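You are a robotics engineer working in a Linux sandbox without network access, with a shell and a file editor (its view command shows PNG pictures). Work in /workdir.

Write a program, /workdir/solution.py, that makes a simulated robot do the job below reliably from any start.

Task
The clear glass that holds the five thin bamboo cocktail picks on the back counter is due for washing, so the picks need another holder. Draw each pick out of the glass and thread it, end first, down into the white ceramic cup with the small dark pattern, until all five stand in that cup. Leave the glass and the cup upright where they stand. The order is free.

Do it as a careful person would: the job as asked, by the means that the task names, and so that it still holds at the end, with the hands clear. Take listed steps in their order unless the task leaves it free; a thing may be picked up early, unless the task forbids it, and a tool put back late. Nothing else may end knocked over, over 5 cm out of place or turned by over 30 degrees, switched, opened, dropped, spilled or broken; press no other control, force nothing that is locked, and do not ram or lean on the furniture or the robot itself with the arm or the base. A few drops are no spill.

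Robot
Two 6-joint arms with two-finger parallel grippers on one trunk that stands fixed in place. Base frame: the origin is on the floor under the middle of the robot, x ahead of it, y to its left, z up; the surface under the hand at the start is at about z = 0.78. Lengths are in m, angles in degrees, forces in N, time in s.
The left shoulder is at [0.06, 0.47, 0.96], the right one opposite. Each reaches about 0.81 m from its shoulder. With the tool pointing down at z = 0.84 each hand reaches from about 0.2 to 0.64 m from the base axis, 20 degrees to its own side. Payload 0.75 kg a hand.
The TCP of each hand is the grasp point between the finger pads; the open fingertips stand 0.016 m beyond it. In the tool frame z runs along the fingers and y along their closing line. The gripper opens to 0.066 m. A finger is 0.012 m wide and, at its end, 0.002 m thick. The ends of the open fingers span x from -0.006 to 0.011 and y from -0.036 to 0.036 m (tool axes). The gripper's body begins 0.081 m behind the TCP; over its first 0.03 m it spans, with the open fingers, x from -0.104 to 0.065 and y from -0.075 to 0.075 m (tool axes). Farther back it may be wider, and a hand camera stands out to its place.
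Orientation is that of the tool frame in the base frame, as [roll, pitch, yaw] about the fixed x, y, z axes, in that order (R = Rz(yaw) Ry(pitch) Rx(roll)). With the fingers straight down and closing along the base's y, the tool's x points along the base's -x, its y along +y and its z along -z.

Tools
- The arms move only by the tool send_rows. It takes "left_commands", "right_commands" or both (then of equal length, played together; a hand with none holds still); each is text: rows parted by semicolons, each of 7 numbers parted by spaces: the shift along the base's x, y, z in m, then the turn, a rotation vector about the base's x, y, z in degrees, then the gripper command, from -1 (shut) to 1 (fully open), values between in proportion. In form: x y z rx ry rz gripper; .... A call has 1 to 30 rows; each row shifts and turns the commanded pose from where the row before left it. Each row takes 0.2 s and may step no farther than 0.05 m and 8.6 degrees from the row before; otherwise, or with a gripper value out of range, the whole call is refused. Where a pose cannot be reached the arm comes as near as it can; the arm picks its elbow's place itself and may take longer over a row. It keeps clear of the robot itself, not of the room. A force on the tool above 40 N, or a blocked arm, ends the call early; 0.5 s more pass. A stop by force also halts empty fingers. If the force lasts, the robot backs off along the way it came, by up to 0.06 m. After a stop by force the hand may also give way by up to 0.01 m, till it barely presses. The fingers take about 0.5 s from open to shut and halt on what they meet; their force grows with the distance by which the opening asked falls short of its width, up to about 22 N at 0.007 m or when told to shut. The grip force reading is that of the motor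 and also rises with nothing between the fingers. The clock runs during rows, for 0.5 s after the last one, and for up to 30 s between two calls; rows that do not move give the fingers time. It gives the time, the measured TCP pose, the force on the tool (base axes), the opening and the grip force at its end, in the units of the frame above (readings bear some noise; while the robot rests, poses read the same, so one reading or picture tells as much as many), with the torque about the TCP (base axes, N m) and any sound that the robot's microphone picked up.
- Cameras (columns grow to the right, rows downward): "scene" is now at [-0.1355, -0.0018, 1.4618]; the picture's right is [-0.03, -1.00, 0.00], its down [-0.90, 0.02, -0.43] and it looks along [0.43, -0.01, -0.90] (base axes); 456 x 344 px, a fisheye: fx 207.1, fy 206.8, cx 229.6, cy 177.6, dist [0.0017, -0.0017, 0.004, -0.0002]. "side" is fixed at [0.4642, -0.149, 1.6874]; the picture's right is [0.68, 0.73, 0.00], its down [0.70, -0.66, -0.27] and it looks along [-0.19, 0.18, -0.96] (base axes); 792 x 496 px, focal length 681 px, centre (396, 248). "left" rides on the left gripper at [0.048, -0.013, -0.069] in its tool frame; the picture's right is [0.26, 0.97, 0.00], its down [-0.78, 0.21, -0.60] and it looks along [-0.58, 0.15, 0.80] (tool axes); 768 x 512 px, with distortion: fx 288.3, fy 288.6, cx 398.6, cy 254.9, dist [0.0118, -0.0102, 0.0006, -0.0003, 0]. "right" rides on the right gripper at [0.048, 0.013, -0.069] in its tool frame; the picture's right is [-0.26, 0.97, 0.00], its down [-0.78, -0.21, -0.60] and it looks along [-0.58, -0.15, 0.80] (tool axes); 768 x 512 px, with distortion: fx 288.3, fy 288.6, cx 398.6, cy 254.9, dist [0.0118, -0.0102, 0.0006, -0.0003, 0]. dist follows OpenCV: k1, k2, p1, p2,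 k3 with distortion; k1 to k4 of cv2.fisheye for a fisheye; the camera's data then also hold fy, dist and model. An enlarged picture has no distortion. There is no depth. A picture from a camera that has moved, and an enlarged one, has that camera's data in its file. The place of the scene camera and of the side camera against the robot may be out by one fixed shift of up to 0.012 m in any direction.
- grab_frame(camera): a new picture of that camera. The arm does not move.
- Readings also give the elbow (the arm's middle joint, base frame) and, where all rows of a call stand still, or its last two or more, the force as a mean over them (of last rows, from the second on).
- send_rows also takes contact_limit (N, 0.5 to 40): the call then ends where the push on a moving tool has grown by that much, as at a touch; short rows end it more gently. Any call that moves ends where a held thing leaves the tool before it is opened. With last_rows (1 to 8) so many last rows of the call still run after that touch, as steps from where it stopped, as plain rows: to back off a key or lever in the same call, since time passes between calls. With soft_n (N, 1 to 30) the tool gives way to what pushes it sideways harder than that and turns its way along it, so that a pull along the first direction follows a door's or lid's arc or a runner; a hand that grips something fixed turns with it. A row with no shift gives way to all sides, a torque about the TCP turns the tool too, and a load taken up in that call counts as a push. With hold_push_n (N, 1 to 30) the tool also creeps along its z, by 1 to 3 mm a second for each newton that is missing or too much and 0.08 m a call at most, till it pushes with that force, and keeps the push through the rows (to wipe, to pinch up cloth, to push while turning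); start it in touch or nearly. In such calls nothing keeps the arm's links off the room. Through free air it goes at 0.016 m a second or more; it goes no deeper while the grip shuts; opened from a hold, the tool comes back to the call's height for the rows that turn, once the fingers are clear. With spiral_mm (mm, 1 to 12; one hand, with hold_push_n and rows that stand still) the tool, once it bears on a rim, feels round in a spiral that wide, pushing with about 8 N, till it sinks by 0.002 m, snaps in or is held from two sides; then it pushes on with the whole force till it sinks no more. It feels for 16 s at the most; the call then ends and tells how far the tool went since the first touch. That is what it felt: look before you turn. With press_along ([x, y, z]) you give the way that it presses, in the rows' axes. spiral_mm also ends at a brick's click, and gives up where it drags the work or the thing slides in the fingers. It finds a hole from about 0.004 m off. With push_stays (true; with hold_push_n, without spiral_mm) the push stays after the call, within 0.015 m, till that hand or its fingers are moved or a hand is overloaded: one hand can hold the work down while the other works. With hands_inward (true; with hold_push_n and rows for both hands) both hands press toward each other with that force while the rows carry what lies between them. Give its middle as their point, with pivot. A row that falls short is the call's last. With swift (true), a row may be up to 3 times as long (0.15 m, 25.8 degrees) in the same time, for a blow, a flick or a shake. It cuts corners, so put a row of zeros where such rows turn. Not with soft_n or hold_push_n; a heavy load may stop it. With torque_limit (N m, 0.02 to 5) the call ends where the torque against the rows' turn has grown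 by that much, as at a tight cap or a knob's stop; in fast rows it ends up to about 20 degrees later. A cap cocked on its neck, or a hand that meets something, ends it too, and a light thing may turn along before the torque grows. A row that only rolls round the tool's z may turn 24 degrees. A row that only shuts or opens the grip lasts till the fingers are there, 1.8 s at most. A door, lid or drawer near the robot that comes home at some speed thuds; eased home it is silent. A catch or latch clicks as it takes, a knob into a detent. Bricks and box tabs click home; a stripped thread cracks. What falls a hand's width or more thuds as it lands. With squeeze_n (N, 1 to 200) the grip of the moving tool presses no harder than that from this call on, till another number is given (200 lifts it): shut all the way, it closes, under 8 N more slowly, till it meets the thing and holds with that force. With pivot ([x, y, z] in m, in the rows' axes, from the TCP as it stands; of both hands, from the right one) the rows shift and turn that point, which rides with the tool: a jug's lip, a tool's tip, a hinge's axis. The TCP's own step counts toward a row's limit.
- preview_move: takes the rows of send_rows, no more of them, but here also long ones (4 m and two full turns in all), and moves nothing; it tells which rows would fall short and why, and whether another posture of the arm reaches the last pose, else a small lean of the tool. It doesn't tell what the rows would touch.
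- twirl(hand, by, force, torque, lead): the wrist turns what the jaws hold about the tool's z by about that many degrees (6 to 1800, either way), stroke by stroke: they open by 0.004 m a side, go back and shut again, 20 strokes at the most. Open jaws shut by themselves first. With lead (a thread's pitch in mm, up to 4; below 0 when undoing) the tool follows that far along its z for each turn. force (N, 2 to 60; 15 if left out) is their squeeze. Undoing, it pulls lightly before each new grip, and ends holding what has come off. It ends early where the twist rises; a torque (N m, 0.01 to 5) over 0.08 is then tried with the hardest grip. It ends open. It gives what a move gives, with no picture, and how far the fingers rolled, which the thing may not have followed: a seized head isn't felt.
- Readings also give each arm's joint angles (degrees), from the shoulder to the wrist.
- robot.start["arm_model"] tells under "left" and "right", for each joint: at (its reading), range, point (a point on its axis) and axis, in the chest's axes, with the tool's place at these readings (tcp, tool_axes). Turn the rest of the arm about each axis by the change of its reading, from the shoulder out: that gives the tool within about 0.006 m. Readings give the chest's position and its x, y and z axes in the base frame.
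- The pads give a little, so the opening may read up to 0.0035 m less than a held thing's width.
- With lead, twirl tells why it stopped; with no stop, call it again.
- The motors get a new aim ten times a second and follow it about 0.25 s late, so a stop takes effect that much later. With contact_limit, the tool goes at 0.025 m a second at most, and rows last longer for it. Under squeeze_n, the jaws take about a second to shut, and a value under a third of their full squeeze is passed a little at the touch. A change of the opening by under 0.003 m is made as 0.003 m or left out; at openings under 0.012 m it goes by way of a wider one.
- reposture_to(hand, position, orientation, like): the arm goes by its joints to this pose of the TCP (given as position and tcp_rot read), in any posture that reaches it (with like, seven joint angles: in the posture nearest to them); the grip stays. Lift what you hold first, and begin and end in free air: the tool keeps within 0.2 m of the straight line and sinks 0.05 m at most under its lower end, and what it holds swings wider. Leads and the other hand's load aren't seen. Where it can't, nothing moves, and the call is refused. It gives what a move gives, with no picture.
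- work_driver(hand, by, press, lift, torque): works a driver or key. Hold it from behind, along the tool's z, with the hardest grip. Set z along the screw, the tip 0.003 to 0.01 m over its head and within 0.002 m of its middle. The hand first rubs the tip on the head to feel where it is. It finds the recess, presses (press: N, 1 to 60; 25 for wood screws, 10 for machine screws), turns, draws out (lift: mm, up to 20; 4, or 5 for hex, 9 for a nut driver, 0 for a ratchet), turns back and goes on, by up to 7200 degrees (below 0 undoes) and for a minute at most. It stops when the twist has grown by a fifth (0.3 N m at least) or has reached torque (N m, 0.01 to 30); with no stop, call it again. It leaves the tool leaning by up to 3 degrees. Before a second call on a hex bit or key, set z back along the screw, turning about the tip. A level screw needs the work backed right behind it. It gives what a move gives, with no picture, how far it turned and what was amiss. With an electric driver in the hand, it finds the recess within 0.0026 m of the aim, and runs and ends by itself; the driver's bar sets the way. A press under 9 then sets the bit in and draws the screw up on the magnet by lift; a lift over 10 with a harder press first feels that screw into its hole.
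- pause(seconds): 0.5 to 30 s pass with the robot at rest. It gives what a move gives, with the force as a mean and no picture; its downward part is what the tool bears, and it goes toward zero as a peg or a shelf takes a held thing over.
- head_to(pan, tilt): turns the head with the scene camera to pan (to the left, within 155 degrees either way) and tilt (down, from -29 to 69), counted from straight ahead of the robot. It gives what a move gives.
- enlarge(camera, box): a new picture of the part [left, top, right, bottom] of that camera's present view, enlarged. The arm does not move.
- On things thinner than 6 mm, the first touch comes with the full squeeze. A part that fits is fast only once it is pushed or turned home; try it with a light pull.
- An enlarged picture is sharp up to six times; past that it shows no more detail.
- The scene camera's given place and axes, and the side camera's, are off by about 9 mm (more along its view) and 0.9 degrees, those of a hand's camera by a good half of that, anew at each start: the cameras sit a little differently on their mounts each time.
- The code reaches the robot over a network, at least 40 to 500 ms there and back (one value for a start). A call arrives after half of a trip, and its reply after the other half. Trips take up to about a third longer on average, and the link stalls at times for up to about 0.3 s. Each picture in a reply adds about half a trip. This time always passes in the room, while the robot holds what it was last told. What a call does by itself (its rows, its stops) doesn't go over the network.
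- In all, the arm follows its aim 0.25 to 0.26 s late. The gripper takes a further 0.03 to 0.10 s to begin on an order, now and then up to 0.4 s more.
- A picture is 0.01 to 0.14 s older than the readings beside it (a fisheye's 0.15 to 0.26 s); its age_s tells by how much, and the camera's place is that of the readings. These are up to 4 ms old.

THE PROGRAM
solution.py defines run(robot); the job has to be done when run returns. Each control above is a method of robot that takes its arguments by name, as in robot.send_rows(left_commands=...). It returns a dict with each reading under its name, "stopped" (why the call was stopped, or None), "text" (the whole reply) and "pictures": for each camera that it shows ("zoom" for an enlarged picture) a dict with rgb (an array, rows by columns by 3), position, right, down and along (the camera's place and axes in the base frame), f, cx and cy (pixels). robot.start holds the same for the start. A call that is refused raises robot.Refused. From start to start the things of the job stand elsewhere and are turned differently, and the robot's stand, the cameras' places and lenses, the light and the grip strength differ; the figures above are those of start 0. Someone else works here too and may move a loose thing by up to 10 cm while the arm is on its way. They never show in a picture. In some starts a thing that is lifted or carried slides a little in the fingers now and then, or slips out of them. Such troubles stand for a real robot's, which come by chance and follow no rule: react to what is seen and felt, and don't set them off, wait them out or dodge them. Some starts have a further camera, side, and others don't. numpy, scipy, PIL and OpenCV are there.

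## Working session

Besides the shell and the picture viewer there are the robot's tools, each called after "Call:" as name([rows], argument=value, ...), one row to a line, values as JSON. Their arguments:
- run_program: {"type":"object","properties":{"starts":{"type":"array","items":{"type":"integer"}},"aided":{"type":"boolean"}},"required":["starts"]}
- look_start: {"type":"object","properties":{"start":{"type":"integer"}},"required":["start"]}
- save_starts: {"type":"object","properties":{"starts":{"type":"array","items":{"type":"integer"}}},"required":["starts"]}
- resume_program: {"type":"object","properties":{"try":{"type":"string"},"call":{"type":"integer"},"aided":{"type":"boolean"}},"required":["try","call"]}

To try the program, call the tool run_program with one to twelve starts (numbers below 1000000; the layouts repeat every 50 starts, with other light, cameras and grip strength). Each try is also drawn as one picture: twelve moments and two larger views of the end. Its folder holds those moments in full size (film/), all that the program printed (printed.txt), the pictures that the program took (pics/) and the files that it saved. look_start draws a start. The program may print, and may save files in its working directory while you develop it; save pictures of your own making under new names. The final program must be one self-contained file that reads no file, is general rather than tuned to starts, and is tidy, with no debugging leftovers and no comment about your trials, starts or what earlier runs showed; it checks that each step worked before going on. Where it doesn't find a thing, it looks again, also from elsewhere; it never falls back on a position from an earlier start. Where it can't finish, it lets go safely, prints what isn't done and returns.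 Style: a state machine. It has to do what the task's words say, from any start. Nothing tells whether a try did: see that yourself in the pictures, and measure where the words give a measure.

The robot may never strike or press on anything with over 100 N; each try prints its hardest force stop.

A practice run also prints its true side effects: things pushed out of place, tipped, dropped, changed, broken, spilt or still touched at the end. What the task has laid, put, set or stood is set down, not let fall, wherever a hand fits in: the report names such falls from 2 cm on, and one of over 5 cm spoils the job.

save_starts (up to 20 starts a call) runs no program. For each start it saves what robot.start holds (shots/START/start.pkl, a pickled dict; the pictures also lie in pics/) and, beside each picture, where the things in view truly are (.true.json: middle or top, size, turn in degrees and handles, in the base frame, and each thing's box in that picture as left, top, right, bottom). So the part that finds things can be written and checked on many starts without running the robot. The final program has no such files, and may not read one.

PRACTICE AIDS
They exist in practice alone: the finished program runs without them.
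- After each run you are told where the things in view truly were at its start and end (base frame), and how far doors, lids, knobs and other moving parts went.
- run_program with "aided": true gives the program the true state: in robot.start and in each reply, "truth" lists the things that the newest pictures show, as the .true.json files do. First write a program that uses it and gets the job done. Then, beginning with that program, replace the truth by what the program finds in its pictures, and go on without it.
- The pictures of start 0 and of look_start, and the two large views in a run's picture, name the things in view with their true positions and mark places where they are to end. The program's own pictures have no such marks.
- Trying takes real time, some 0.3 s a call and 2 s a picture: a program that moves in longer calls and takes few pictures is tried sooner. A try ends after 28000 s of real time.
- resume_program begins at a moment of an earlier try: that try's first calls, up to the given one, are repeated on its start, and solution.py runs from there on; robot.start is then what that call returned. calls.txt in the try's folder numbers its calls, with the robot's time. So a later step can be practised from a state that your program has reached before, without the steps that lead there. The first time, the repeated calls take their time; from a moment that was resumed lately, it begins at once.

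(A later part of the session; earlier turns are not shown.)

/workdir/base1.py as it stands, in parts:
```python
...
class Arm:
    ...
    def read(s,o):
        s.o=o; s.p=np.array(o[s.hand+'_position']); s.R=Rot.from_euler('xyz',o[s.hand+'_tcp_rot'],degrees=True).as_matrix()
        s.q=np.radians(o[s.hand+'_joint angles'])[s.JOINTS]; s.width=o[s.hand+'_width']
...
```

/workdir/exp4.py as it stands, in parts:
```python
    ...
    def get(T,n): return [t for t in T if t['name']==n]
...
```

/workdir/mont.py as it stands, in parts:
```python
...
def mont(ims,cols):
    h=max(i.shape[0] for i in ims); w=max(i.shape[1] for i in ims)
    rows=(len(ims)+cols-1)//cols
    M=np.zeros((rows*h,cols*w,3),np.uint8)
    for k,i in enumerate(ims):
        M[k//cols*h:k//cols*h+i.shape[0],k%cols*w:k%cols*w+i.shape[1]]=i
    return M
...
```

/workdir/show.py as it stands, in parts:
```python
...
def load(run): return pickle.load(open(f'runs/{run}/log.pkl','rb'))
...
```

```bash
cd /workdir && cat vis0.py show.py summ.py mont.py && ls runs && ls v | head -50
```

```text
import numpy as np,cv2
from scipy.optimize import least_squares
from scipy.spatial.transform import Rotation as Rot
UP=np.array([0,0,1.])
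def unit(v): return v/np.linalg.norm(v,axis=-1,keepdims=True)
def turn(v): return Rot.from_rotvec(v).as_matrix()
class View:
    def __init__(s,pic):
        s.K=np.array([[pic['f'],0,pic['cx']],[0,pic.get('fy',pic['f']),pic['cy']],[0,0,1.]])
        s.rgb=cv2.undistort(pic['rgb'],s.K,np.array(pic['dist'],float)) if 'dist' in pic else pic['rgb']
        s.R=Rot.from_matrix(np.column_stack([pic['right'],pic['down'],pic['along']])).as_matrix(); s.t=np.array(pic['position'],float)
        r,g,b=cv2.split(cv2.GaussianBlur(s.rgb.astype(np.float32),(0,0),0.7))
        s.wood=np.minimum((g-b)/(g+b+20),2*(r-g)/(r+g+20)); s.lum=(r+g+b)/3
    def pix(s,X,R=None,t=None):
        c=(X-(s.t if t is None else t))@(s.R if R is None else R)
        return c[...,:2]/c[...,2:]*[s.K[0,0],s.K[1,1]]+s.K[:2,2]
    def local(s,uv): return unit(np.c_[(uv-s.K[:2,2])/[s.K[0,0],s.K[1,1]],np.ones(len(uv))])
def contour(v,level=0.19):
    w=v.wood-level; pts=[]
    y,x=np.nonzero(w[:,:-1]*w[:,1:]<0); pts.append(np.c_[x+w[y,x]/(w[y,x]-w[y,x+1]),y])
    y,x=np.nonzero(w[:-1]*w[1:]<0); pts.append(np.c_[x,y+w[y,x]/(w[y,x]-w[y+1,x])])
    return np.vstack(pts)
def corners(c,ax,wide):
    thin=np.cross(ax,wide); s=np.array([[i,j,k] for i in(-1,1) for j in(-1,1) for k in(-1,1)])
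    return c+s@np.array([0.07*ax,0.0035*wide,0.0015*thin])
def sdf(poly,P):
    h=cv2.convexHull(poly.astype(np.float32),returnPoints=False,clockwise=False)[:,0]; H=poly[h]
    e=np.roll(H,-1,0)-H; n=unit(np.c_[e[:,1],-e[:,0]])
    return (P@n.T-(H*n).sum(1)).max(1)
def true_picks(glass):
    out=[]
    for a in np.radians(-90+360/7*np.arange(5)):
        r=np.array([np.cos(a),np.sin(a),0]); ti=np.radians(7.4); ax=np.cos(ti)*UP+np.sin(ti)*r
        out.append(corners(np.array([glass[0],glass[1],0.858])+0.0257*r,ax,np.cos(ti)*r-np.sin(ti)*UP))
    return np.array(out)
def fit_pose(v,C):
    P=contour(v); q=v.pix(C); m=np.zeros(v.wood.shape,np.float32)
    for k in q: cv2.fillConvexPoly(m,cv2.convexHull(k.round().astype(np.int32)),1)
    w=np.clip(v.wood-0.12,0,0.2).astype(np.float32)
    cc=cv2.matchTemplate(cv2.copyMakeBorder(w,60,60,60,60,0),m,cv2.TM_CCORR); y,x=np.unravel_index(cc.argmax(),cc.shape)
    x0=np.r_[v.R@np.array([(y-60),-(x-60),0])/v.K[0,0],0,0,0,0]
    def res(x,P):
        q=v.pix(C,turn(x[:3])@v.R,v.t+x[3:6]); return np.min([sdf(k,P) for k in q],0)-x[6]
    for sc in (4,2,1,0.5):
        Q=P[np.abs(res(x0,P))<sc*4]
        x0=least_squares(lambda x:np.r_[res(x,Q),x[3:6]/0.02,x[:3]/0.1],x0,loss='cauchy',f_scale=sc,x_scale=[.01]*3+[.002]*3+[1]).x
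    return x0,np.median(np.abs(res(x0,Q))),len(Q)
import pickle,sys,cv2,numpy as np
from mont import mont
def load(run): return pickle.load(open(f'runs/{run}/log.pkl','rb'))
if __name__=='__main__':
    L=load(sys.argv[1]); sc=float(sys.argv[2]); cols=int(sys.argv[3]); sel=sys.argv[4:]
    ims=[]
    for k,e in enumerate(L):
        if 'pic' in e and (not sel or e['tag'] in sel or str(k) in sel):
            i=cv2.resize(e['pic']['rgb'][:,:,::-1],None,fx=sc,fy=sc,interpolation=cv2.INTER_AREA if sc<1 else cv2.INTER_CUBIC)
            cv2.putText(i,f"{k} {e['tag']}",(3,14),0,0.5,(0,255,0),1); ims.append(i)
    cv2.imwrite('v/a.png',mont(ims,cols))
import pickle,json,glob,sys,numpy as np
def things(i):
    out={}
    for f in sorted(glob.glob(f'shots/{i}/pics/*.true.json')):
        for t in json.load(open(f))['things']:
            out[(t['name'],tuple(t['centre']))]=t
    return list(out.values())
if __name__=='__main__':
  for i in sorted(int(d.split('/')[1]) for d in glob.glob('shots/*')):
    s=pickle.load(open(f'shots/{i}/start.pkl','rb'))
    T=things(i)
    print(i,list(s['pictures']),s['left_position'],s['right_position'],s['head pan, tilt'],s['chest position'])
    for t in T:
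        if t['name'] in('patterned cup','water glass'): print('   ',t['name'],t['centre'],t['size'],t['foot_top_z'])
    print('    picks',[(t['centre'][:2],t['yaw'],t['tilt']) for t in T if t['name']=='bamboo pick'], set((tuple(t['size']),tuple(t['foot_top_z'])) for t in T if t['name']=='bamboo pick'))
    print('    other',[(t['name'],t['centre'][:2],t['foot_top_z'][1]) for t in T if t['name'] not in('patterned cup','water glass','bamboo pick')])
import cv2,sys,numpy as np,json,glob
def mont(ims,cols):
    h=max(i.shape[0] for i in ims); w=max(i.shape[1] for i in ims)
    rows=(len(ims)+cols-1)//cols
    M=np.zeros((rows*h,cols*w,3),np.uint8)
    for k,i in enumerate(ims):
        M[k//cols*h:k//cols*h+i.shape[0],k%cols*w:k%cols*w+i.shape[1]]=i
    return M
if __name__=='__main__':
    out=sys.argv[1]; cols=int(sys.argv[2]); sc=float(sys.argv[3])
    ims=[]
    for f in sys.argv[4:]:
        i=cv2.imread(f); i=cv2.resize(i,None,fx=sc,fy=sc,interpolation=cv2.INTER_AREA if sc<1 else cv2.INTER_CUBIC)
        cv2.putText(i,f[-28:],(3,12),0,0.4,(0,255,0),1); ims.append(i)
    cv2.imwrite(out,mont(ims,cols))
003_start0
004_start0
004_start1
005_start0
005_start1
005_start7
005_start8
006_start0
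006_start23
007_start1
007_start10
007_start15
007_start2
007_start21
007_start23
007_start25
007_start3
007_start4
007_start5
a.png
b.png
```

```bash
cd /workdir && python3 show.py 007_start2 0.6 3 0 1 2 3 5 6 7 8 9 10 11 12
```

```text
(no output)
```

View /workdir/v/a.png

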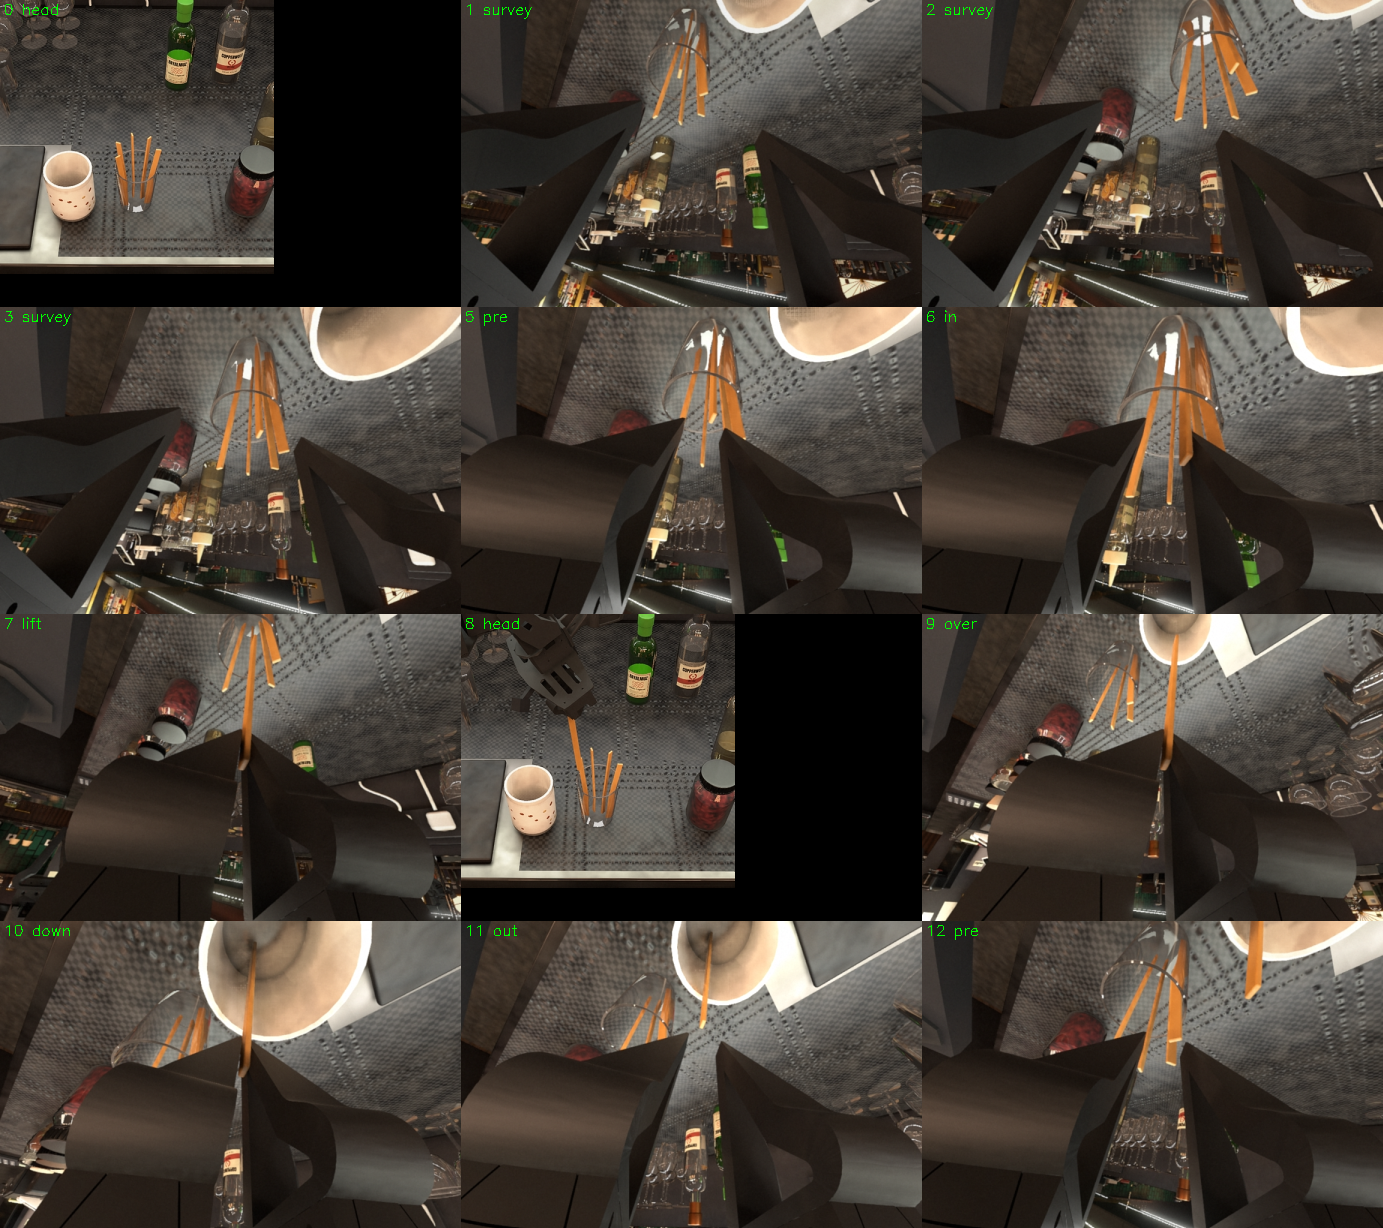

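```bash
cd /workdir && cat > vis1.py <<'EOF'
import numpy as np,cv2
from scipy.spatial.transform import Rotation as Rot
UP=np.array([0,0,1.]); TOP=0.78
def unit(v): return v/np.linalg.norm(v,axis=-1,keepdims=True)
def turn(v): return Rot.from_rotvec(v).as_matrix()
def turn_of(R): return Rot.from_matrix(R).as_rotvec()
def blur(a,s): return cv2.GaussianBlur(a,(0,0),s)
class View:
    def __init__(s,pic):
        s.f=np.array([pic['f'],pic.get('fy',pic['f'])]); s.c=np.array([pic['cx'],pic['cy']])
        K=np.array([[s.f[0],0,s.c[0]],[0,s.f[1],s.c[1]],[0,0,1.]])
        s.rgb=cv2.undistort(pic['rgb'],K,np.array(pic['dist'],float)) if 'dist' in pic else pic['rgb']
        s.R=Rot.from_matrix(np.column_stack([pic['right'],pic['down'],pic['along']])).as_matrix(); s.t=np.array(pic['position'],float)
        r,g,b=cv2.split(blur(s.rgb.astype(np.float32),0.7))
        s.wood=np.minimum((g-b)/(g+b+20),2*(r-g)/(r+g+20)); s.lum=s.rgb.astype(np.float32).mean(2)
    def pix(s,X):
        c=(X-s.t)@s.R
        return c[...,:2]/np.maximum(c[...,2:],1e-3)*s.f+s.c
    def rays(s,uv): return unit(np.concatenate([(uv-s.c)/s.f,np.ones_like(uv[...,:1])],-1))@s.R.T
    def sample(s,img,X,outside=0):
        uv=s.pix(X).astype(np.float32)
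        return cv2.remap(img,uv,None,cv2.INTER_LINEAR,borderMode=cv2.BORDER_CONSTANT,borderValue=outside)
class Counter:
    CELL=0.00125; HALF=16
    def __init__(s,view):
        x,y=np.meshgrid(np.arange(0.15,0.8,s.CELL),np.arange(-0.38,0.32,s.CELL),indexing='ij')
        s.grid=np.stack([x,y,np.full_like(x,TOP)],-1)
        s.tex,s.ok=s.texture(view)
    def texture(s,v):
        L=v.sample(np.log(v.lum+8),s.grid); ok=L>0
        band=blur(L,0.8)-blur(L,4); band/=np.sqrt(blur(band*band,4))+0.02
        ray=s.grid-v.t; d=np.linalg.norm(ray,axis=-1)
        ok&=d*d/-ray[...,2]/v.f[0]<0.0035
        return band*ok,ok
    def matches(s,v,reach):
        tex,ok=s.texture(v); h=s.HALF; r=int(reach/s.CELL); A=[];B=[];Q=[]
        full=cv2.erode((ok&s.ok).astype(np.uint8),np.ones((2*h-7,2*h-7),np.uint8))
        ref=cv2.copyMakeBorder(s.tex,r,r,r,r,cv2.BORDER_CONSTANT)
        for i in range(h,tex.shape[0]-h,12):
            for j in range(h,tex.shape[1]-h,12):
                if not full[i,j]: continue
                cc=cv2.matchTemplate(ref[i-h:i+h+2*r+1,j-h:j+h+2*r+1],tex[i-h:i+h+1,j-h:j+h+1],cv2.TM_CCORR_NORMED)
                _,best,_,(b,a)=cv2.minMaxLoc(cc)
                if best<0.3 or not(0<a<2*r and 0<b<2*r): continue
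                fine=[(p-m)/(2*(2*best-p-m)+1e-9) for m,p in((cc[a-1,b],cc[a+1,b]),(cc[a,b-1],cc[a,b+1]))]
                A.append(s.grid[i,j]); B.append(s.grid[i,j]+s.CELL*np.array([a-r+fine[0],b-r+fine[1],0])); Q.append(best)
        return np.reshape(A,(-1,3)),np.reshape(B,(-1,3)),np.array(Q)
    def step(s,v,reach,tol,rng):
        A,B,Q=s.matches(v,reach); n=len(A)
        if n<8: return 0,n
        ray=A-v.t; P=np.eye(3)[None,:2]-(ray[:,:2]/ray[:,2:])[:,:,None]*UP
        J=np.concatenate([np.cross(ray[:,None],P),P],2)*np.r_[[0.05]*3,[0.012]*3]; e=(B-A)[:,:2]
        w=1/np.maximum(np.linalg.norm(ray,axis=1)/0.25,1)**1.5/tol; J=J*w[:,None,None]; e=e*w[:,None]
        H=np.einsum('nij,nik->njk',J,J); g=np.einsum('nij,ni->nj',J,e)
        k=rng.choice(n,(1500,3),p=(Q-0.25)**2/((Q-0.25)**2).sum())
        X=np.linalg.solve(4*H[k].sum(1)+np.eye(6),4*g[k].sum(1)[...,None])[...,0]
        r2=((np.einsum('nij,mj->mni',J,X)-e)**2).sum(2)
        x=X[(np.exp(-r2)@Q-0.1*(X*X).sum(1)).argmax()]
        for _ in range(6):
            w=np.exp(-((J@x-e)**2).sum(1)); x=np.linalg.solve(4*np.tensordot(w,H,1)+np.eye(6),4*w@g)
        v.R=turn(0.05*x[:3])@v.R; v.t=v.t+0.012*x[3:]
        v.dbg=(A,B,w); v.cov=np.linalg.inv(4*np.tensordot(w,H,1)+np.eye(6))
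        return int((w>0.4).sum()),n
    def locate(s,v,reach=0.05):
        rng=np.random.default_rng(0)
        return [s.step(v,r,t,rng) for r,t in((reach,0.004),(0.015,0.002),(0.005,0.001))]
EOF
cat > t1.py <<'EOF'
import sys,time,pickle
from vis1 import *
from show import load
np.set_printoptions(precision=1,suppress=True,linewidth=150)
for run in sys.argv[1:]:
    L=load(run); H=View(L[0]['pic']); C=Counter(H)
    for k,e in enumerate(L[:20]):
        if not e['hand']: continue
        v=View(e['pic']); R0,t0=v.R.copy(),v.t.copy(); t=time.time(); r=C.locate(v)
        dR=v.R@R0.T; tcp=v.t+dR@(e['p']-t0)
        print(run,k,e['tag'],r,'rot',np.degrees(turn_of(dR)),'cam',(v.t-t0)*1000,'tcp',(tcp-e['p'])*1000,'%.1fs'%(time.time()-t))
EOF
python3 t1.py 007_start2 007_start21 007_start4
```

```text
007_start2 1 survey [(252, 564), (479, 585), (529, 536)] rot [-1.9 -3.4 -1.2] cam [-2.4  4.   7.4] tcp [-0.8  1.4 11.9] 1.1s
007_start2 2 survey [(223, 527), (393, 477), (437, 445)] rot [-2.4 -3.1 -1.4] cam [-5.2  1.7  6.7] tcp [-4.  -1.5 11.5] 0.8s
007_start2 3 survey [(97, 423), (302, 408), (346, 359)] rot [-2.4 -3.2 -1.7] cam [-4.6  4.2  6.1] tcp [-3.5  0.9 11. ] 0.7s
007_start2 5 pre [(123, 400), (303, 413), (341, 362)] rot [-2.3 -3.3 -1.5] cam [-4.4  3.6  5.6] tcp [-3.1  0.5 10.5] 0.7s
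007_start2 6 in [(48, 308), (214, 320), (242, 256)] rot [-2.4 -3.3 -1.7] cam [-4.9  3.8  4.8] tcp [-3.8  0.4  9.7] 0.7s
007_start2 7 lift [(232, 583), (475, 548), (511, 516)] rot [-2.  -3.3 -0.9] cam [-3.2  1.3  8.9] tcp [-1.4 -1.1 13.4] 1.0s
007_start2 9 over [(199, 677), (459, 593), (503, 516)] rot [-1.6 -3.4 -1.1] cam [-1.   3.5  9. ] tcp [ 1.5  1.  13.1] 1.1s
007_start2 10 down [(113, 421), (218, 339), (250, 262)] rot [-2.  -3.4 -1.7] cam [-3.   5.2  3. ] tcp [-0.5  1.6  7.1] 0.9s
007_start2 11 out [(220, 569), (368, 514), (405, 422)] rot [-1.9 -3.4 -1.5] cam [-2.2  4.7  5.3] tcp [0.4 1.5 9.3] 1.0s
007_start2 12 pre [(133, 392), (301, 417), (339, 348)] rot [-1.9 -3.6 -1. ] cam [-3.   4.4  5.2] tcp [-0.9  2.1  9.8] 0.8s
007_start2 13 in [(38, 281), (186, 299), (223, 240)] rot [-2.  -3.6 -1.1] cam [-3.7  4.6  3.6] tcp [-1.8  2.   8.3] 0.6s
007_start2 14 lift [(227, 595), (471, 550), (510, 516)] rot [-1.6 -3.4 -0.4] cam [-2.1  1.3  8.5] tcp [ 0.4 -0.4 12.7] 0.9s
007_start2 16 over [(214, 634), (492, 597), (537, 548)] rot [-1.6 -3.4 -1.1] cam [-1.1  3.5  9.6] tcp [ 1.1  1.1 13.9] 1.0s
007_start2 17 down [(87, 372), (200, 326), (224, 253)] rot [-1.6 -3.7 -1.4] cam [-1.4  7.2  3.6] tcp [1.1 4.6 7.8] 0.9s
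007_start2 18 out [(190, 514), (348, 470), (368, 401)] rot [-1.4 -3.7 -1.2] cam [-1.2  7.2  5.4] tcp [1.6 4.9 9.5] 1.0s
007_start2 19 pre [(169, 393), (325, 419), (366, 377)] rot [-1.9 -3.6 -0.9] cam [-3.   3.8  4.9] tcp [-0.9  1.5  9.5] 0.8s
007_start21 1 survey [(251, 709), (284, 493), (311, 352)] rot [-1.2  0.5  2.9] cam [ 17.4 -17.6  -1.3] tcp [ 15.1 -15.8  -2.6] 1.0s
007_start21 2 survey [(235, 633), (285, 437), (322, 334)] rot [-1.2  0.6  3. ] cam [ 16.9 -16.8  -1.5] tcp [ 14.4 -14.9  -2.9] 0.9s
007_start21 3 survey [(174, 579), (220, 382), (254, 281)] rot [-1.3  0.5  2.9] cam [ 17.  -16.9  -1.8] tcp [ 14.6 -15.   -3.2] 0.9s
007_start21 5 pre [(170, 564), (219, 354), (244, 270)] rot [-1.   0.4  3. ] cam [ 16.6 -16.7  -2.3] tcp [ 14.2 -14.5  -3.5] 0.8s
007_start21 6 in [(134, 466), (174, 297), (187, 217)] rot [-1.   0.4  3.1] cam [ 16.3 -16.5  -2.1] tcp [ 13.8 -14.3  -3.2] 0.7s
007_start21 7 lift [(267, 591), (293, 458), (216, 354)] rot [-1.   0.5  3. ] cam [ 16.6 -16.8  -1.8] tcp [ 14.2 -14.6  -3. ] 1.0s
007_start21 9 over [(265, 445), (204, 378), (257, 258)] rot [-1.7  0.1  2.5] cam [ 17.  -15.2  -1.6] tcp [ 14.9 -13.6  -3.2] 0.6s
007_start21 10 down [(108, 344), (123, 206), (137, 147)] rot [-1.7  0.3  2.5] cam [ 16.9 -14.8  -1. ] tcp [ 14.7 -13.1  -2.7] 0.6s
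007_start21 11 out [(213, 432), (180, 329), (220, 231)] rot [-1.7  0.3  2.6] cam [ 16.8 -15.1  -1.3] tcp [ 14.6 -13.5  -3. ] 0.6s
007_start21 12 pre [(174, 560), (217, 335), (228, 255)] rot [-1.   0.4  3.1] cam [ 16.1 -16.3  -2.4] tcp [ 13.6 -14.1  -3.5] 0.8s
007_start21 13 in [(130, 483), (168, 291), (181, 201)] rot [-1.1  0.5  3.1] cam [ 15.8 -16.   -1.6] tcp [ 13.3 -13.9  -2.9] 0.7s
007_start21 14 lift [(234, 596), (274, 439), (209, 335)] rot [-1.   0.4  3. ] cam [ 15.9 -16.6  -2.5] tcp [ 13.6 -14.5  -3.5] 0.8s
007_start21 16 over [(222, 377), (181, 324), (228, 237)] rot [-1.8 -0.   2.5] cam [ 16.6 -15.4  -2.2] tcp [ 14.6 -13.7  -3.6] 0.5s
007_start21 17 down [(133, 361), (135, 231), (101, 191)] rot [-2.1 -0.4  2.2] cam [ 22.4 -15.6  -9.7] tcp [ 21.1 -14.6 -10.8] 0.7s
007_start21 18 out [(247, 468), (206, 340), (125, 285)] rot [-1.8  0.4  2.6] cam [ 16.6 -15.8  -0.5] tcp [ 14.4 -14.2  -2.2] 0.7s
007_start21 19 pre [(207, 559), (238, 423), (252, 302)] rot [-1.6  0.6  2.7] cam [ 17.6 -16.9  -0.5] tcp [ 15.3 -15.4  -2.2] 0.9s
007_start4 1 survey [(328, 708), (450, 587), (501, 506)] rot [2.3 0.7 0.1] cam [ -4.3   4.4 -10.2] tcp [ -4.8   6.6 -12.6] 1.2s
007_start4 2 survey [(284, 615), (378, 534), (424, 444)] rot [2.1 0.4 0.3] cam [ -4.   5. -10.] tcp [ -4.2   7.  -12.1] 0.9s
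007_start4 3 survey [(111, 515), (246, 426), (261, 294)] rot [ 2.1  0.5 -0.1] cam [ -4.4   5.2 -10.2] tcp [ -4.9   7.  -12.4] 0.9s
007_start4 5 pre [(152, 528), (227, 383), (268, 295)] rot [ 2.2  0.6 -0.1] cam [ -4.7   4.5 -10.4] tcp [ -5.3   6.3 -12.7] 0.8s
007_start4 6 in [(36, 348), (105, 253), (154, 184)] rot [ 2.1  0.5 -0.2] cam [ -5.5   4.5 -10.8] tcp [ -6.1   6.1 -13. ] 0.8s
007_start4 7 lift [(357, 699), (451, 594), (498, 504)] rot [2.3 0.7 0.5] cam [ -3.9   3.4 -10.7] tcp [ -4.1   6.  -13.1] 1.0s
007_start4 9 over [(248, 695), (369, 519), (426, 456)] rot [2.3 1.  0.8] cam [ -4.5   5.  -10.3] tcp [ -5.1   8.  -12.5] 1.1s
007_start4 10 down [(160, 493), (203, 296), (207, 241)] rot [2.3 0.8 0.2] cam [-7.8  6.3 -9.6] tcp [ -8.5   9.1 -11.4] 0.9s
007_start4 11 out [(236, 609), (284, 427), (306, 339)] rot [2.4 0.8 0.4] cam [ -7.2   6.2 -10.2] tcp [ -7.9   9.2 -12. ] 1.0s
007_start4 12 pre [(157, 521), (241, 408), (276, 304)] rot [ 2.2  0.7 -0.2] cam [ -6.9   3.8 -11.4] tcp [ -7.7   5.6 -13.8] 0.9s
007_start4 13 in [(60, 358), (93, 222), (124, 141)] rot [ 2.2  0.7 -0.3] cam [ -7.5   3.6 -11.6] tcp [ -8.3   5.3 -14. ] 0.6s
007_start4 14 lift [(297, 638), (402, 543), (446, 458)] rot [2.4 0.9 0.5] cam [ -5.6   2.4 -11.5] tcp [ -6.    5.  -14.3] 1.0s
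007_start4 16 over [(256, 700), (380, 533), (430, 454)] rot [2.2 1.  0.6] cam [ -4.5   4.6 -10.5] tcp [ -5.    7.3 -12.8] 0.9s
007_start4 17 down [(151, 418), (201, 275), (198, 228)] rot [ 2.2  1.1 -0.2] cam [ -7.7   4.7 -10.4] tcp [ -8.9   6.7 -12.8] 0.9s
007_start4 18 out [(215, 571), (293, 430), (334, 374)] rot [ 2.3  1.1 -0. ] cam [ -7.    4.4 -11.2] tcp [ -8.2   6.7 -13.6] 1.2s
007_start4 19 pre [(170, 546), (287, 436), (319, 339)] rot [ 2.3  0.7 -0. ] cam [ -7.1   3.5 -11.5] tcp [ -7.8   5.5 -14. ] 0.8s
```

```bash
cd /workdir && cat > t2.py <<'EOF'
import sys,glob
from vis1 import *
from show import load
from mont import mont
ims=[]
for run in ['007_start1','007_start3','007_start4','007_start10','007_start21','007_start23']:
    L=load(run)
    for k in (1,5,7):
        e=L[k]; v=View(e['pic']); im=(255*(v.rgb[:,:,::-1]/255.)**0.6).astype(np.uint8).copy()
        for sy in(-1,1):
            for x in(-0.006,0.006):
                for z in (0.016,0):
                    X=e['p']+e['R']@np.array([x,sy*e['w']/2,z]); u=v.pix(X); cv2.circle(im,tuple(u.round().astype(int).tolist()),1,(0,255,0) if z else (255,0,0),-1)
        im=im[120:330,230:590]; im=cv2.resize(im,None,fx=1.3,fy=1.3,interpolation=cv2.INTER_CUBIC); cv2.putText(im,run+e['hand']+str(e['w']),(3,12),0,0.45,(0,255,0),1); ims.append(im)
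cv2.imwrite('v/a.png',mont(ims,3))
EOF
python3 t2.py
```

```text
(no output)
```

View /workdir/v/a.png

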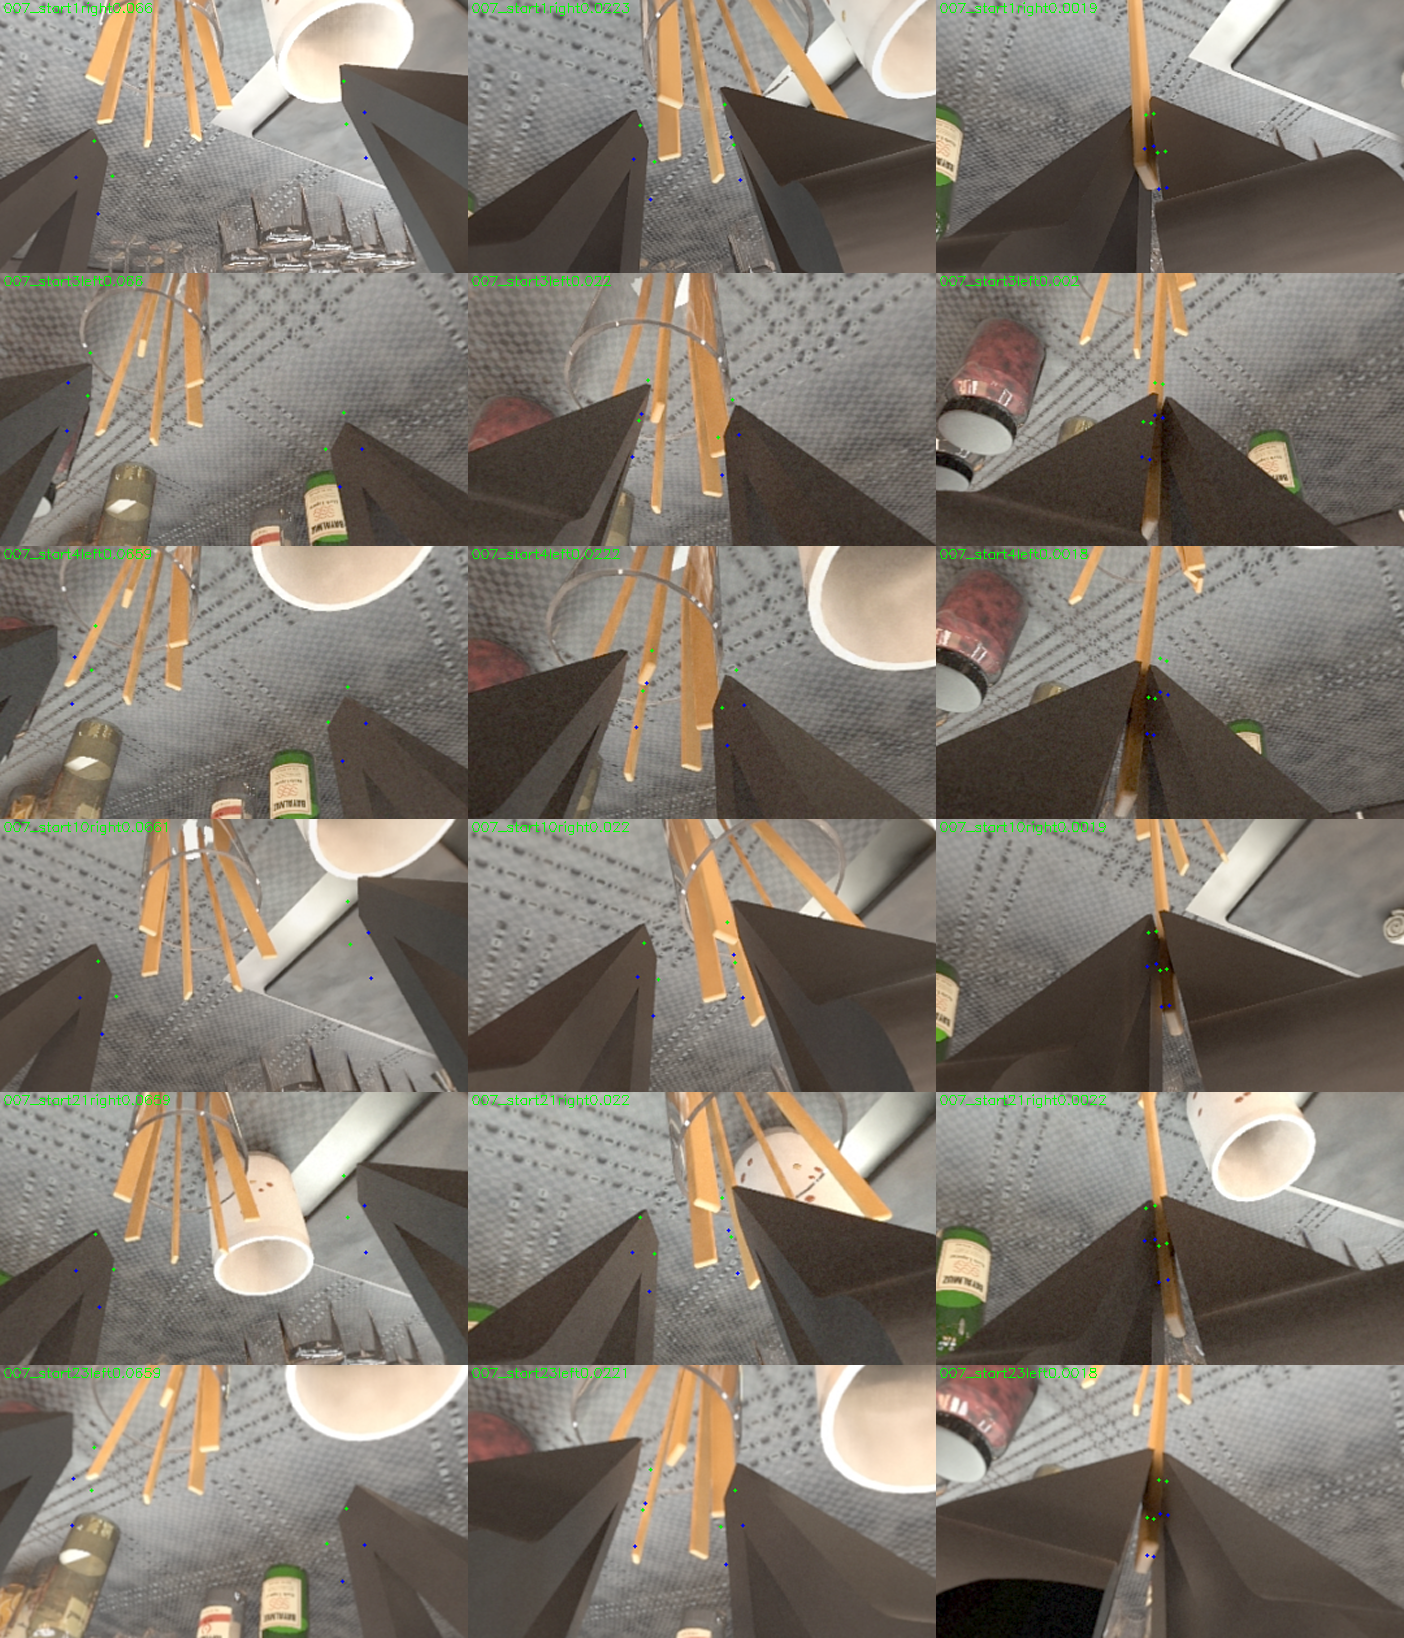

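```bash
cd /workdir && cat > t2.py <<'EOF'
import sys,glob
from vis1 import *
from show import load
from mont import mont
ims=[]
for run,ks in [('007_start1',(1,5)),('007_start4',(1,5))]:
    L=load(run)
    for k in ks:
        e=L[k]; v=View(e['pic']); im=(255*(v.rgb[:,:,::-1]/255.)**0.55).astype(np.uint8).copy()
        for x in range(0,768,50): cv2.line(im,(x,0),(x,6),(0,255,0)); cv2.putText(im,str(x),(x,16),0,0.35,(0,255,0))
        for y in range(0,512,50): cv2.line(im,(0,y),(6,y),(0,255,0)); cv2.putText(im,str(y),(8,y+4),0,0.35,(0,255,0))
        ims.append(im)
        print(e['hand'],e['R'].T@(v.t-e['p']),(e['R'].T@v.R).T.round(3),v.f,v.c)
cv2.imwrite('v/a.png',mont(ims,2))
EOF
python3 t2.py
```

```text
right [ 0.04832456  0.01307416 -0.07031865] [[-0.255  0.967 -0.001]
 [-0.775 -0.205 -0.597]
 [-0.577 -0.152  0.802]] [288.3 288.6] [398.6 254.9]
right [ 0.04876638  0.01278578 -0.07005879] [[-0.256  0.967 -0.001]
 [-0.776 -0.206 -0.597]
 [-0.577 -0.152  0.803]] [288.3 288.6] [398.6 254.9]
left [ 0.04761541 -0.0131343  -0.06939793] [[ 0.257  0.966  0.001]
 [-0.775  0.206 -0.597]
 [-0.577  0.153  0.802]] [288.3 288.6] [398.6 254.9]
left [ 0.04797677 -0.01299718 -0.06901748] [[ 0.256  0.967  0.001]
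 [-0.776  0.206 -0.596]
 [-0.576  0.152  0.803]] [288.3 288.6] [398.6 254.9]
```

View /workdir/v/a.png

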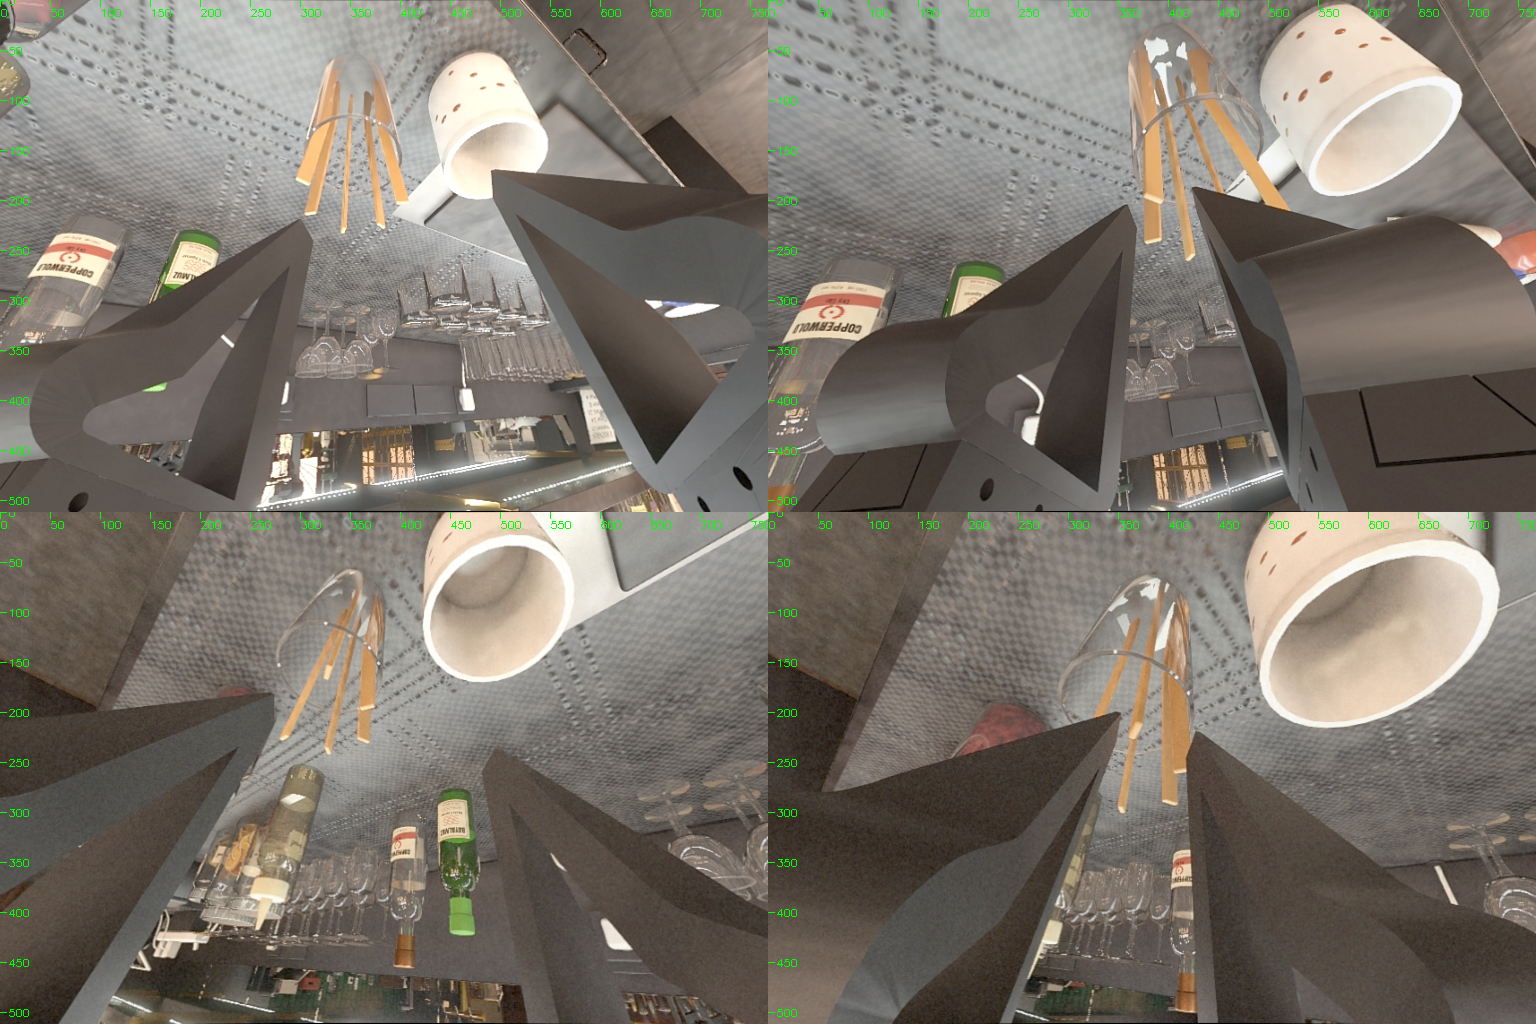

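```bash
cd /workdir && cat > t3.py <<'EOF'
import sys,glob,pickle,time
from vis1 import *
from show import load
from scipy.optimize import least_squares
from scipy.ndimage import map_coordinates
from mont import mont
np.set_printoptions(precision=4,suppress=True,linewidth=150)
RUNS=['006_start0']+['007_start%d'%i for i in(1,2,3,4,5,10,15,21,23,25)]
def mount(run,hand):
    s=pickle.load(open('shots/%s/start.pkl'%run.split('start')[1],'rb')); v=View(s['pictures'][hand])
    R=Rot.from_euler('xyz',s[hand+'_tcp_rot'],degrees=True).as_matrix()
    return R.T@v.R,R.T@(v.t-np.array(s[hand+'_position']))
M={h:mount('007_start1',h) for h in('left','right')}
def proj(X,hand,d,f=np.array([288.3,288.6]),c=np.array([398.6,254.9])):
    R,t=M[hand]; R=turn(d[3:])@R if len(d)>3 else R; q=(X-t-d[:3])@R; return q[...,:2]/q[...,2:]*f+c
def edges(m,w,sy):
    A=np.array([m[0],m[1],0.016]); B=np.array([m[2],0,0.016]); E=np.array([[A,A+0.03*np.array([m[3],m[4],-1])],[[m[0],0,0.016],B],[B,B+0.03*np.array([m[5],0,-1])]])
    return (E+[0,w/2,0])*[1,sy,1]
obs=[('right',0.066,-1,(302,218),(313,241),(175,298),(252,510)),('right',0.066,1,(492,170),(493,198),(700,188),(640,470)),
('right',0.0223,-1,(359,205),(368,231),(215,308),(345,500)),('right',0.0223,1,(425,187),None,(610,228),(500,450)),
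('left',0.0659,-1,(272,181),(274,207),(50,203),(62,508)),('left',0.0659,1,(496,237),(483,260),(700,362),(527,505)),
('left',0.0222,-1,(351,200),None,(100,268),(235,505)),('left',0.0222,1,(427,219),(418,245),(620,345),(437,490))]
def dl(l,p): n=unit(l[1]-l[0]); return n[0]*(p[1]-l[0][1])-n[1]*(p[0]-l[0][0])
def res(x):
    r=[]
    for h,w,sy,a,b,o,i in obs:
        d=x[6:9] if h=='right' else x[9:12]; E=proj(edges(x,w,sy),h,d)
        r+=list(E[0,0]-a)+[dl(E[0],o),dl(E[2],i)]+(list(E[2,0]-b) if b else [])
    return np.r_[r,x[6:]/0.003]
if __name__=='__main__':
    print(M)
    s=least_squares(res,[0.006,0,-0.006,0.2,0.3,-0.2,0,0,0,0,0,0],x_scale='jac'); print(s.x,s.fun.round(1))
EOF
python3 t3.py; python3 - <<'EOF'
import pickle
for i in range(0,30,3):
    s=pickle.load(open(f'/workdir/shots/{i}/start.pkl','rb'))
    print(i,[(round(s['pictures'][h]['f'],1),round(s['pictures'][h]['cx'],1),s['pictures'][h]['rgb'].shape) for h in('left','right','scene')])
EOF
```

```text
{'left': (array([[ 0.2561, -0.7753, -0.5774],
       [ 0.9666,  0.2054,  0.153 ],
       [-0.0001, -0.5973,  0.802 ]]), array([ 0.0502, -0.0133, -0.0675])), 'right': (array([[-0.2558, -0.7754, -0.5773],
       [ 0.9667, -0.2057, -0.152 ],
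       [-0.0009, -0.597 ,  0.8022]]), array([ 0.049,  0.012, -0.07 ]))}
[ 0.0111 -0.0006  0.0019  0.1768  0.5294 -0.1212  0.0021 -0.0006 -0.0019 -0.0021  0.0072  0.0116] [  3.9   0.9  -4.1  -9.7   2.6  -0.4   3.6   2.4  -2.1   1.6   6.2   0.2   6.6  -0.7  -4.6  12.1   4.4  -3.5   2.2   2.1  -2.1 -15.9  -7.5  -2.
  -2.6   4.8 -11.3   2.3  -3.3  -4.    1.4  17.1  -1.7  -2.4  -3.   -1.2  -6.9  25.5  -5.1  -2.8 -13.8 -19.1  -3.5  -2.2   0.7  -0.2  -0.6  -0.7
   2.4   3.9]
0 [(288.3, 398.6, (512, 768, 3)), (288.3, 398.6, (512, 768, 3)), (207.1, 229.6, (344, 456, 3))]
3 [(288.3, 398.6, (512, 768, 3)), (288.3, 398.6, (512, 768, 3)), (207.1, 229.6, (344, 456, 3))]
6 [(288.3, 398.6, (512, 768, 3)), (288.3, 398.6, (512, 768, 3)), (207.1, 229.6, (344, 456, 3))]
9 [(288.3, 398.6, (512, 768, 3)), (288.3, 398.6, (512, 768, 3)), (207.1, 229.6, (344, 456, 3))]
12 [(288.3, 398.6, (512, 768, 3)), (288.3, 398.6, (512, 768, 3)), (207.1, 229.6, (344, 456, 3))]
15 [(288.3, 398.6, (512, 768, 3)), (288.3, 398.6, (512, 768, 3)), (207.1, 229.6, (344, 456, 3))]
18 [(288.3, 398.6, (512, 768, 3)), (288.3, 398.6, (512, 768, 3)), (207.1, 229.6, (344, 456, 3))]
21 [(288.3, 398.6, (512, 768, 3)), (288.3, 398.6, (512, 768, 3)), (207.1, 229.6, (344, 456, 3))]
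24 [(288.3, 398.6, (512, 768, 3)), (288.3, 398.6, (512, 768, 3)), (207.1, 229.6, (344, 456, 3))]
27 [(288.3, 398.6, (512, 768, 3)), (288.3, 398.6, (512, 768, 3)), (207.1, 229.6, (344, 456, 3))]
```

```bash
cd /workdir && cat > t4.py <<'EOF'
from t3 import *
for i in range(0,12):
    print(i,[ (mount('start%d'%i,h)[1]*1000).round(1) for h in('left','right')])
for run in RUNS[:6]:
    L=load(run); print(run,L[1]['hand'],[ (e['R'].T@(np.array(e['pic']['position'])-e['p'])*1000).round(1).tolist() for e in L[:12] if e['hand']])
def res(x):
    r=[]
    for h,w,sy,a,b,o,i in obs:
        d=x[6:12] if h=='right' else x[12:18]; E=proj(edges(x,w,sy),h,d)
        r+=list(E[0,0]-a)+[dl(E[0],o),dl(E[2],i)]+(list(E[2,0]-b) if b else [])
    return np.r_[r,x[6:]/np.tile([.003]*3+[.008]*3,2)]
s=least_squares(res,[0.006,0,-0.006,0.2,0.3,-0.2]+[0]*12,x_scale='jac'); print(s.x,s.fun.round(1))
EOF
python3 t4.py
```

```text
0 [array([ 47.2, -12.6, -69.4]), array([ 48.8,  11.6, -70.1])]
1 [array([ 50.2, -13.3, -67.5]), array([ 49.,  12., -70.])]
2 [array([ 47.3, -12.5, -69.4]), array([ 48.5,  10.9, -70.2])]
3 [array([ 47.2, -12.4, -69.3]), array([ 48.2,  10.9, -70.3])]
4 [array([ 48.3, -12.9, -69.5]), array([ 47.9,  13.8, -70.2])]
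5 [array([ 47.1, -12.2, -68.1]), array([ 44.6,  13.1, -68.1])]
6 [array([ 47.1, -12.9, -69.3]), array([ 49.2,  12.5, -70.3])]
7 [array([ 49. , -13.4, -68.5]), array([ 48.8,  12.3, -69.9])]
8 [array([ 48.2, -12.6, -69.6]), array([ 46.7,  13.8, -70.4])]
9 [array([ 47.3, -13.1, -69.5]), array([ 49.5,  12.5, -70.4])]
10 [array([ 49.4, -13.2, -68. ]), array([ 48.1,  11.2, -70.4])]
11 [array([ 47.1, -12.7, -69.4]), array([ 47.7,  11.1, -68.7])]
006_start0 right [[49.1, 12.7, -70.9], [49.0, 12.5, -70.7], [48.9, 12.4, -70.9], [49.3, 12.7, -70.5], [49.1, 12.6, -71.0], [49.0, 12.7, -70.6], [49.0, 12.7, -71.1], [48.8, 12.9, -70.6], [49.1, 12.8, -70.5]]
007_start1 right [[48.3, 13.1, -70.3], [48.5, 13.2, -70.5], [49.3, 13.1, -69.5], [48.8, 12.8, -70.1], [49.0, 13.2, -70.4], [48.8, 12.8, -70.5], [48.6, 13.3, -70.3], [48.6, 13.2, -70.4], [48.5, 13.5, -70.5]]
007_start2 left [[47.6, -12.3, -69.1], [47.7, -11.8, -69.4], [47.9, -11.9, -69.4], [47.7, -12.0, -69.5], [47.9, -11.9, -69.2], [47.6, -12.1, -69.6], [47.8, -12.1, -69.4], [47.7, -12.0, -69.3], [47.4, -12.1, -69.3]]
007_start3 left [[47.5, -12.2, -69.3], [47.6, -12.6, -69.5], [47.6, -12.1, -69.5], [48.2, -12.2, -68.5], [47.9, -11.8, -69.3], [47.5, -11.9, -70.4], [47.8, -12.2, -69.5], [47.9, -12.4, -69.0], [47.8, -12.1, -69.6]]
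007_start4 left [[47.6, -13.1, -69.4], [47.8, -13.0, -69.3], [47.7, -12.9, -69.3], [48.0, -13.0, -69.0], [48.0, -12.8, -69.2], [47.9, -13.0, -69.6], [47.8, -13.4, -69.4], [48.0, -13.1, -69.3], [48.1, -12.9, -69.6]]
007_start5 right [[44.1, 11.7, -67.2], [44.4, 11.3, -67.0], [44.4, 11.5, -66.9], [44.5, 11.6, -67.5], [44.5, 11.6, -67.2], [44.6, 11.3, -67.3], [44.4, 11.2, -67.3], [45.1, 11.3, -66.6], [44.8, 11.3, -67.6]]
[ 0.0102  0.0002  0.0008  0.191   0.4768 -0.1021  0.0024 -0.0007 -0.0033 -0.0215 -0.0104  0.0094 -0.0024  0.0094  0.0085  0.0363  0.0124  0.0185] [ -0.1   2.7  -1.   -6.8   0.9   0.7  -0.3   0.4   0.9   4.6   0.3  -1.5   1.5   0.2  -1.2  14.7   1.8  -3.3   0.1   1.1  -2.3 -14.1  -0.7   0.4
  -1.5   0.2  -1.7   4.4   0.3  -2.4   2.6  16.2   0.1  -1.1  -0.9   0.   -9.4  19.4  -0.5  -0.9 -14.7 -22.9  -0.9  -1.    0.8  -0.2  -1.1  -2.7
  -1.3   1.2  -0.8   3.1   2.8   4.5   1.5   2.3]
```

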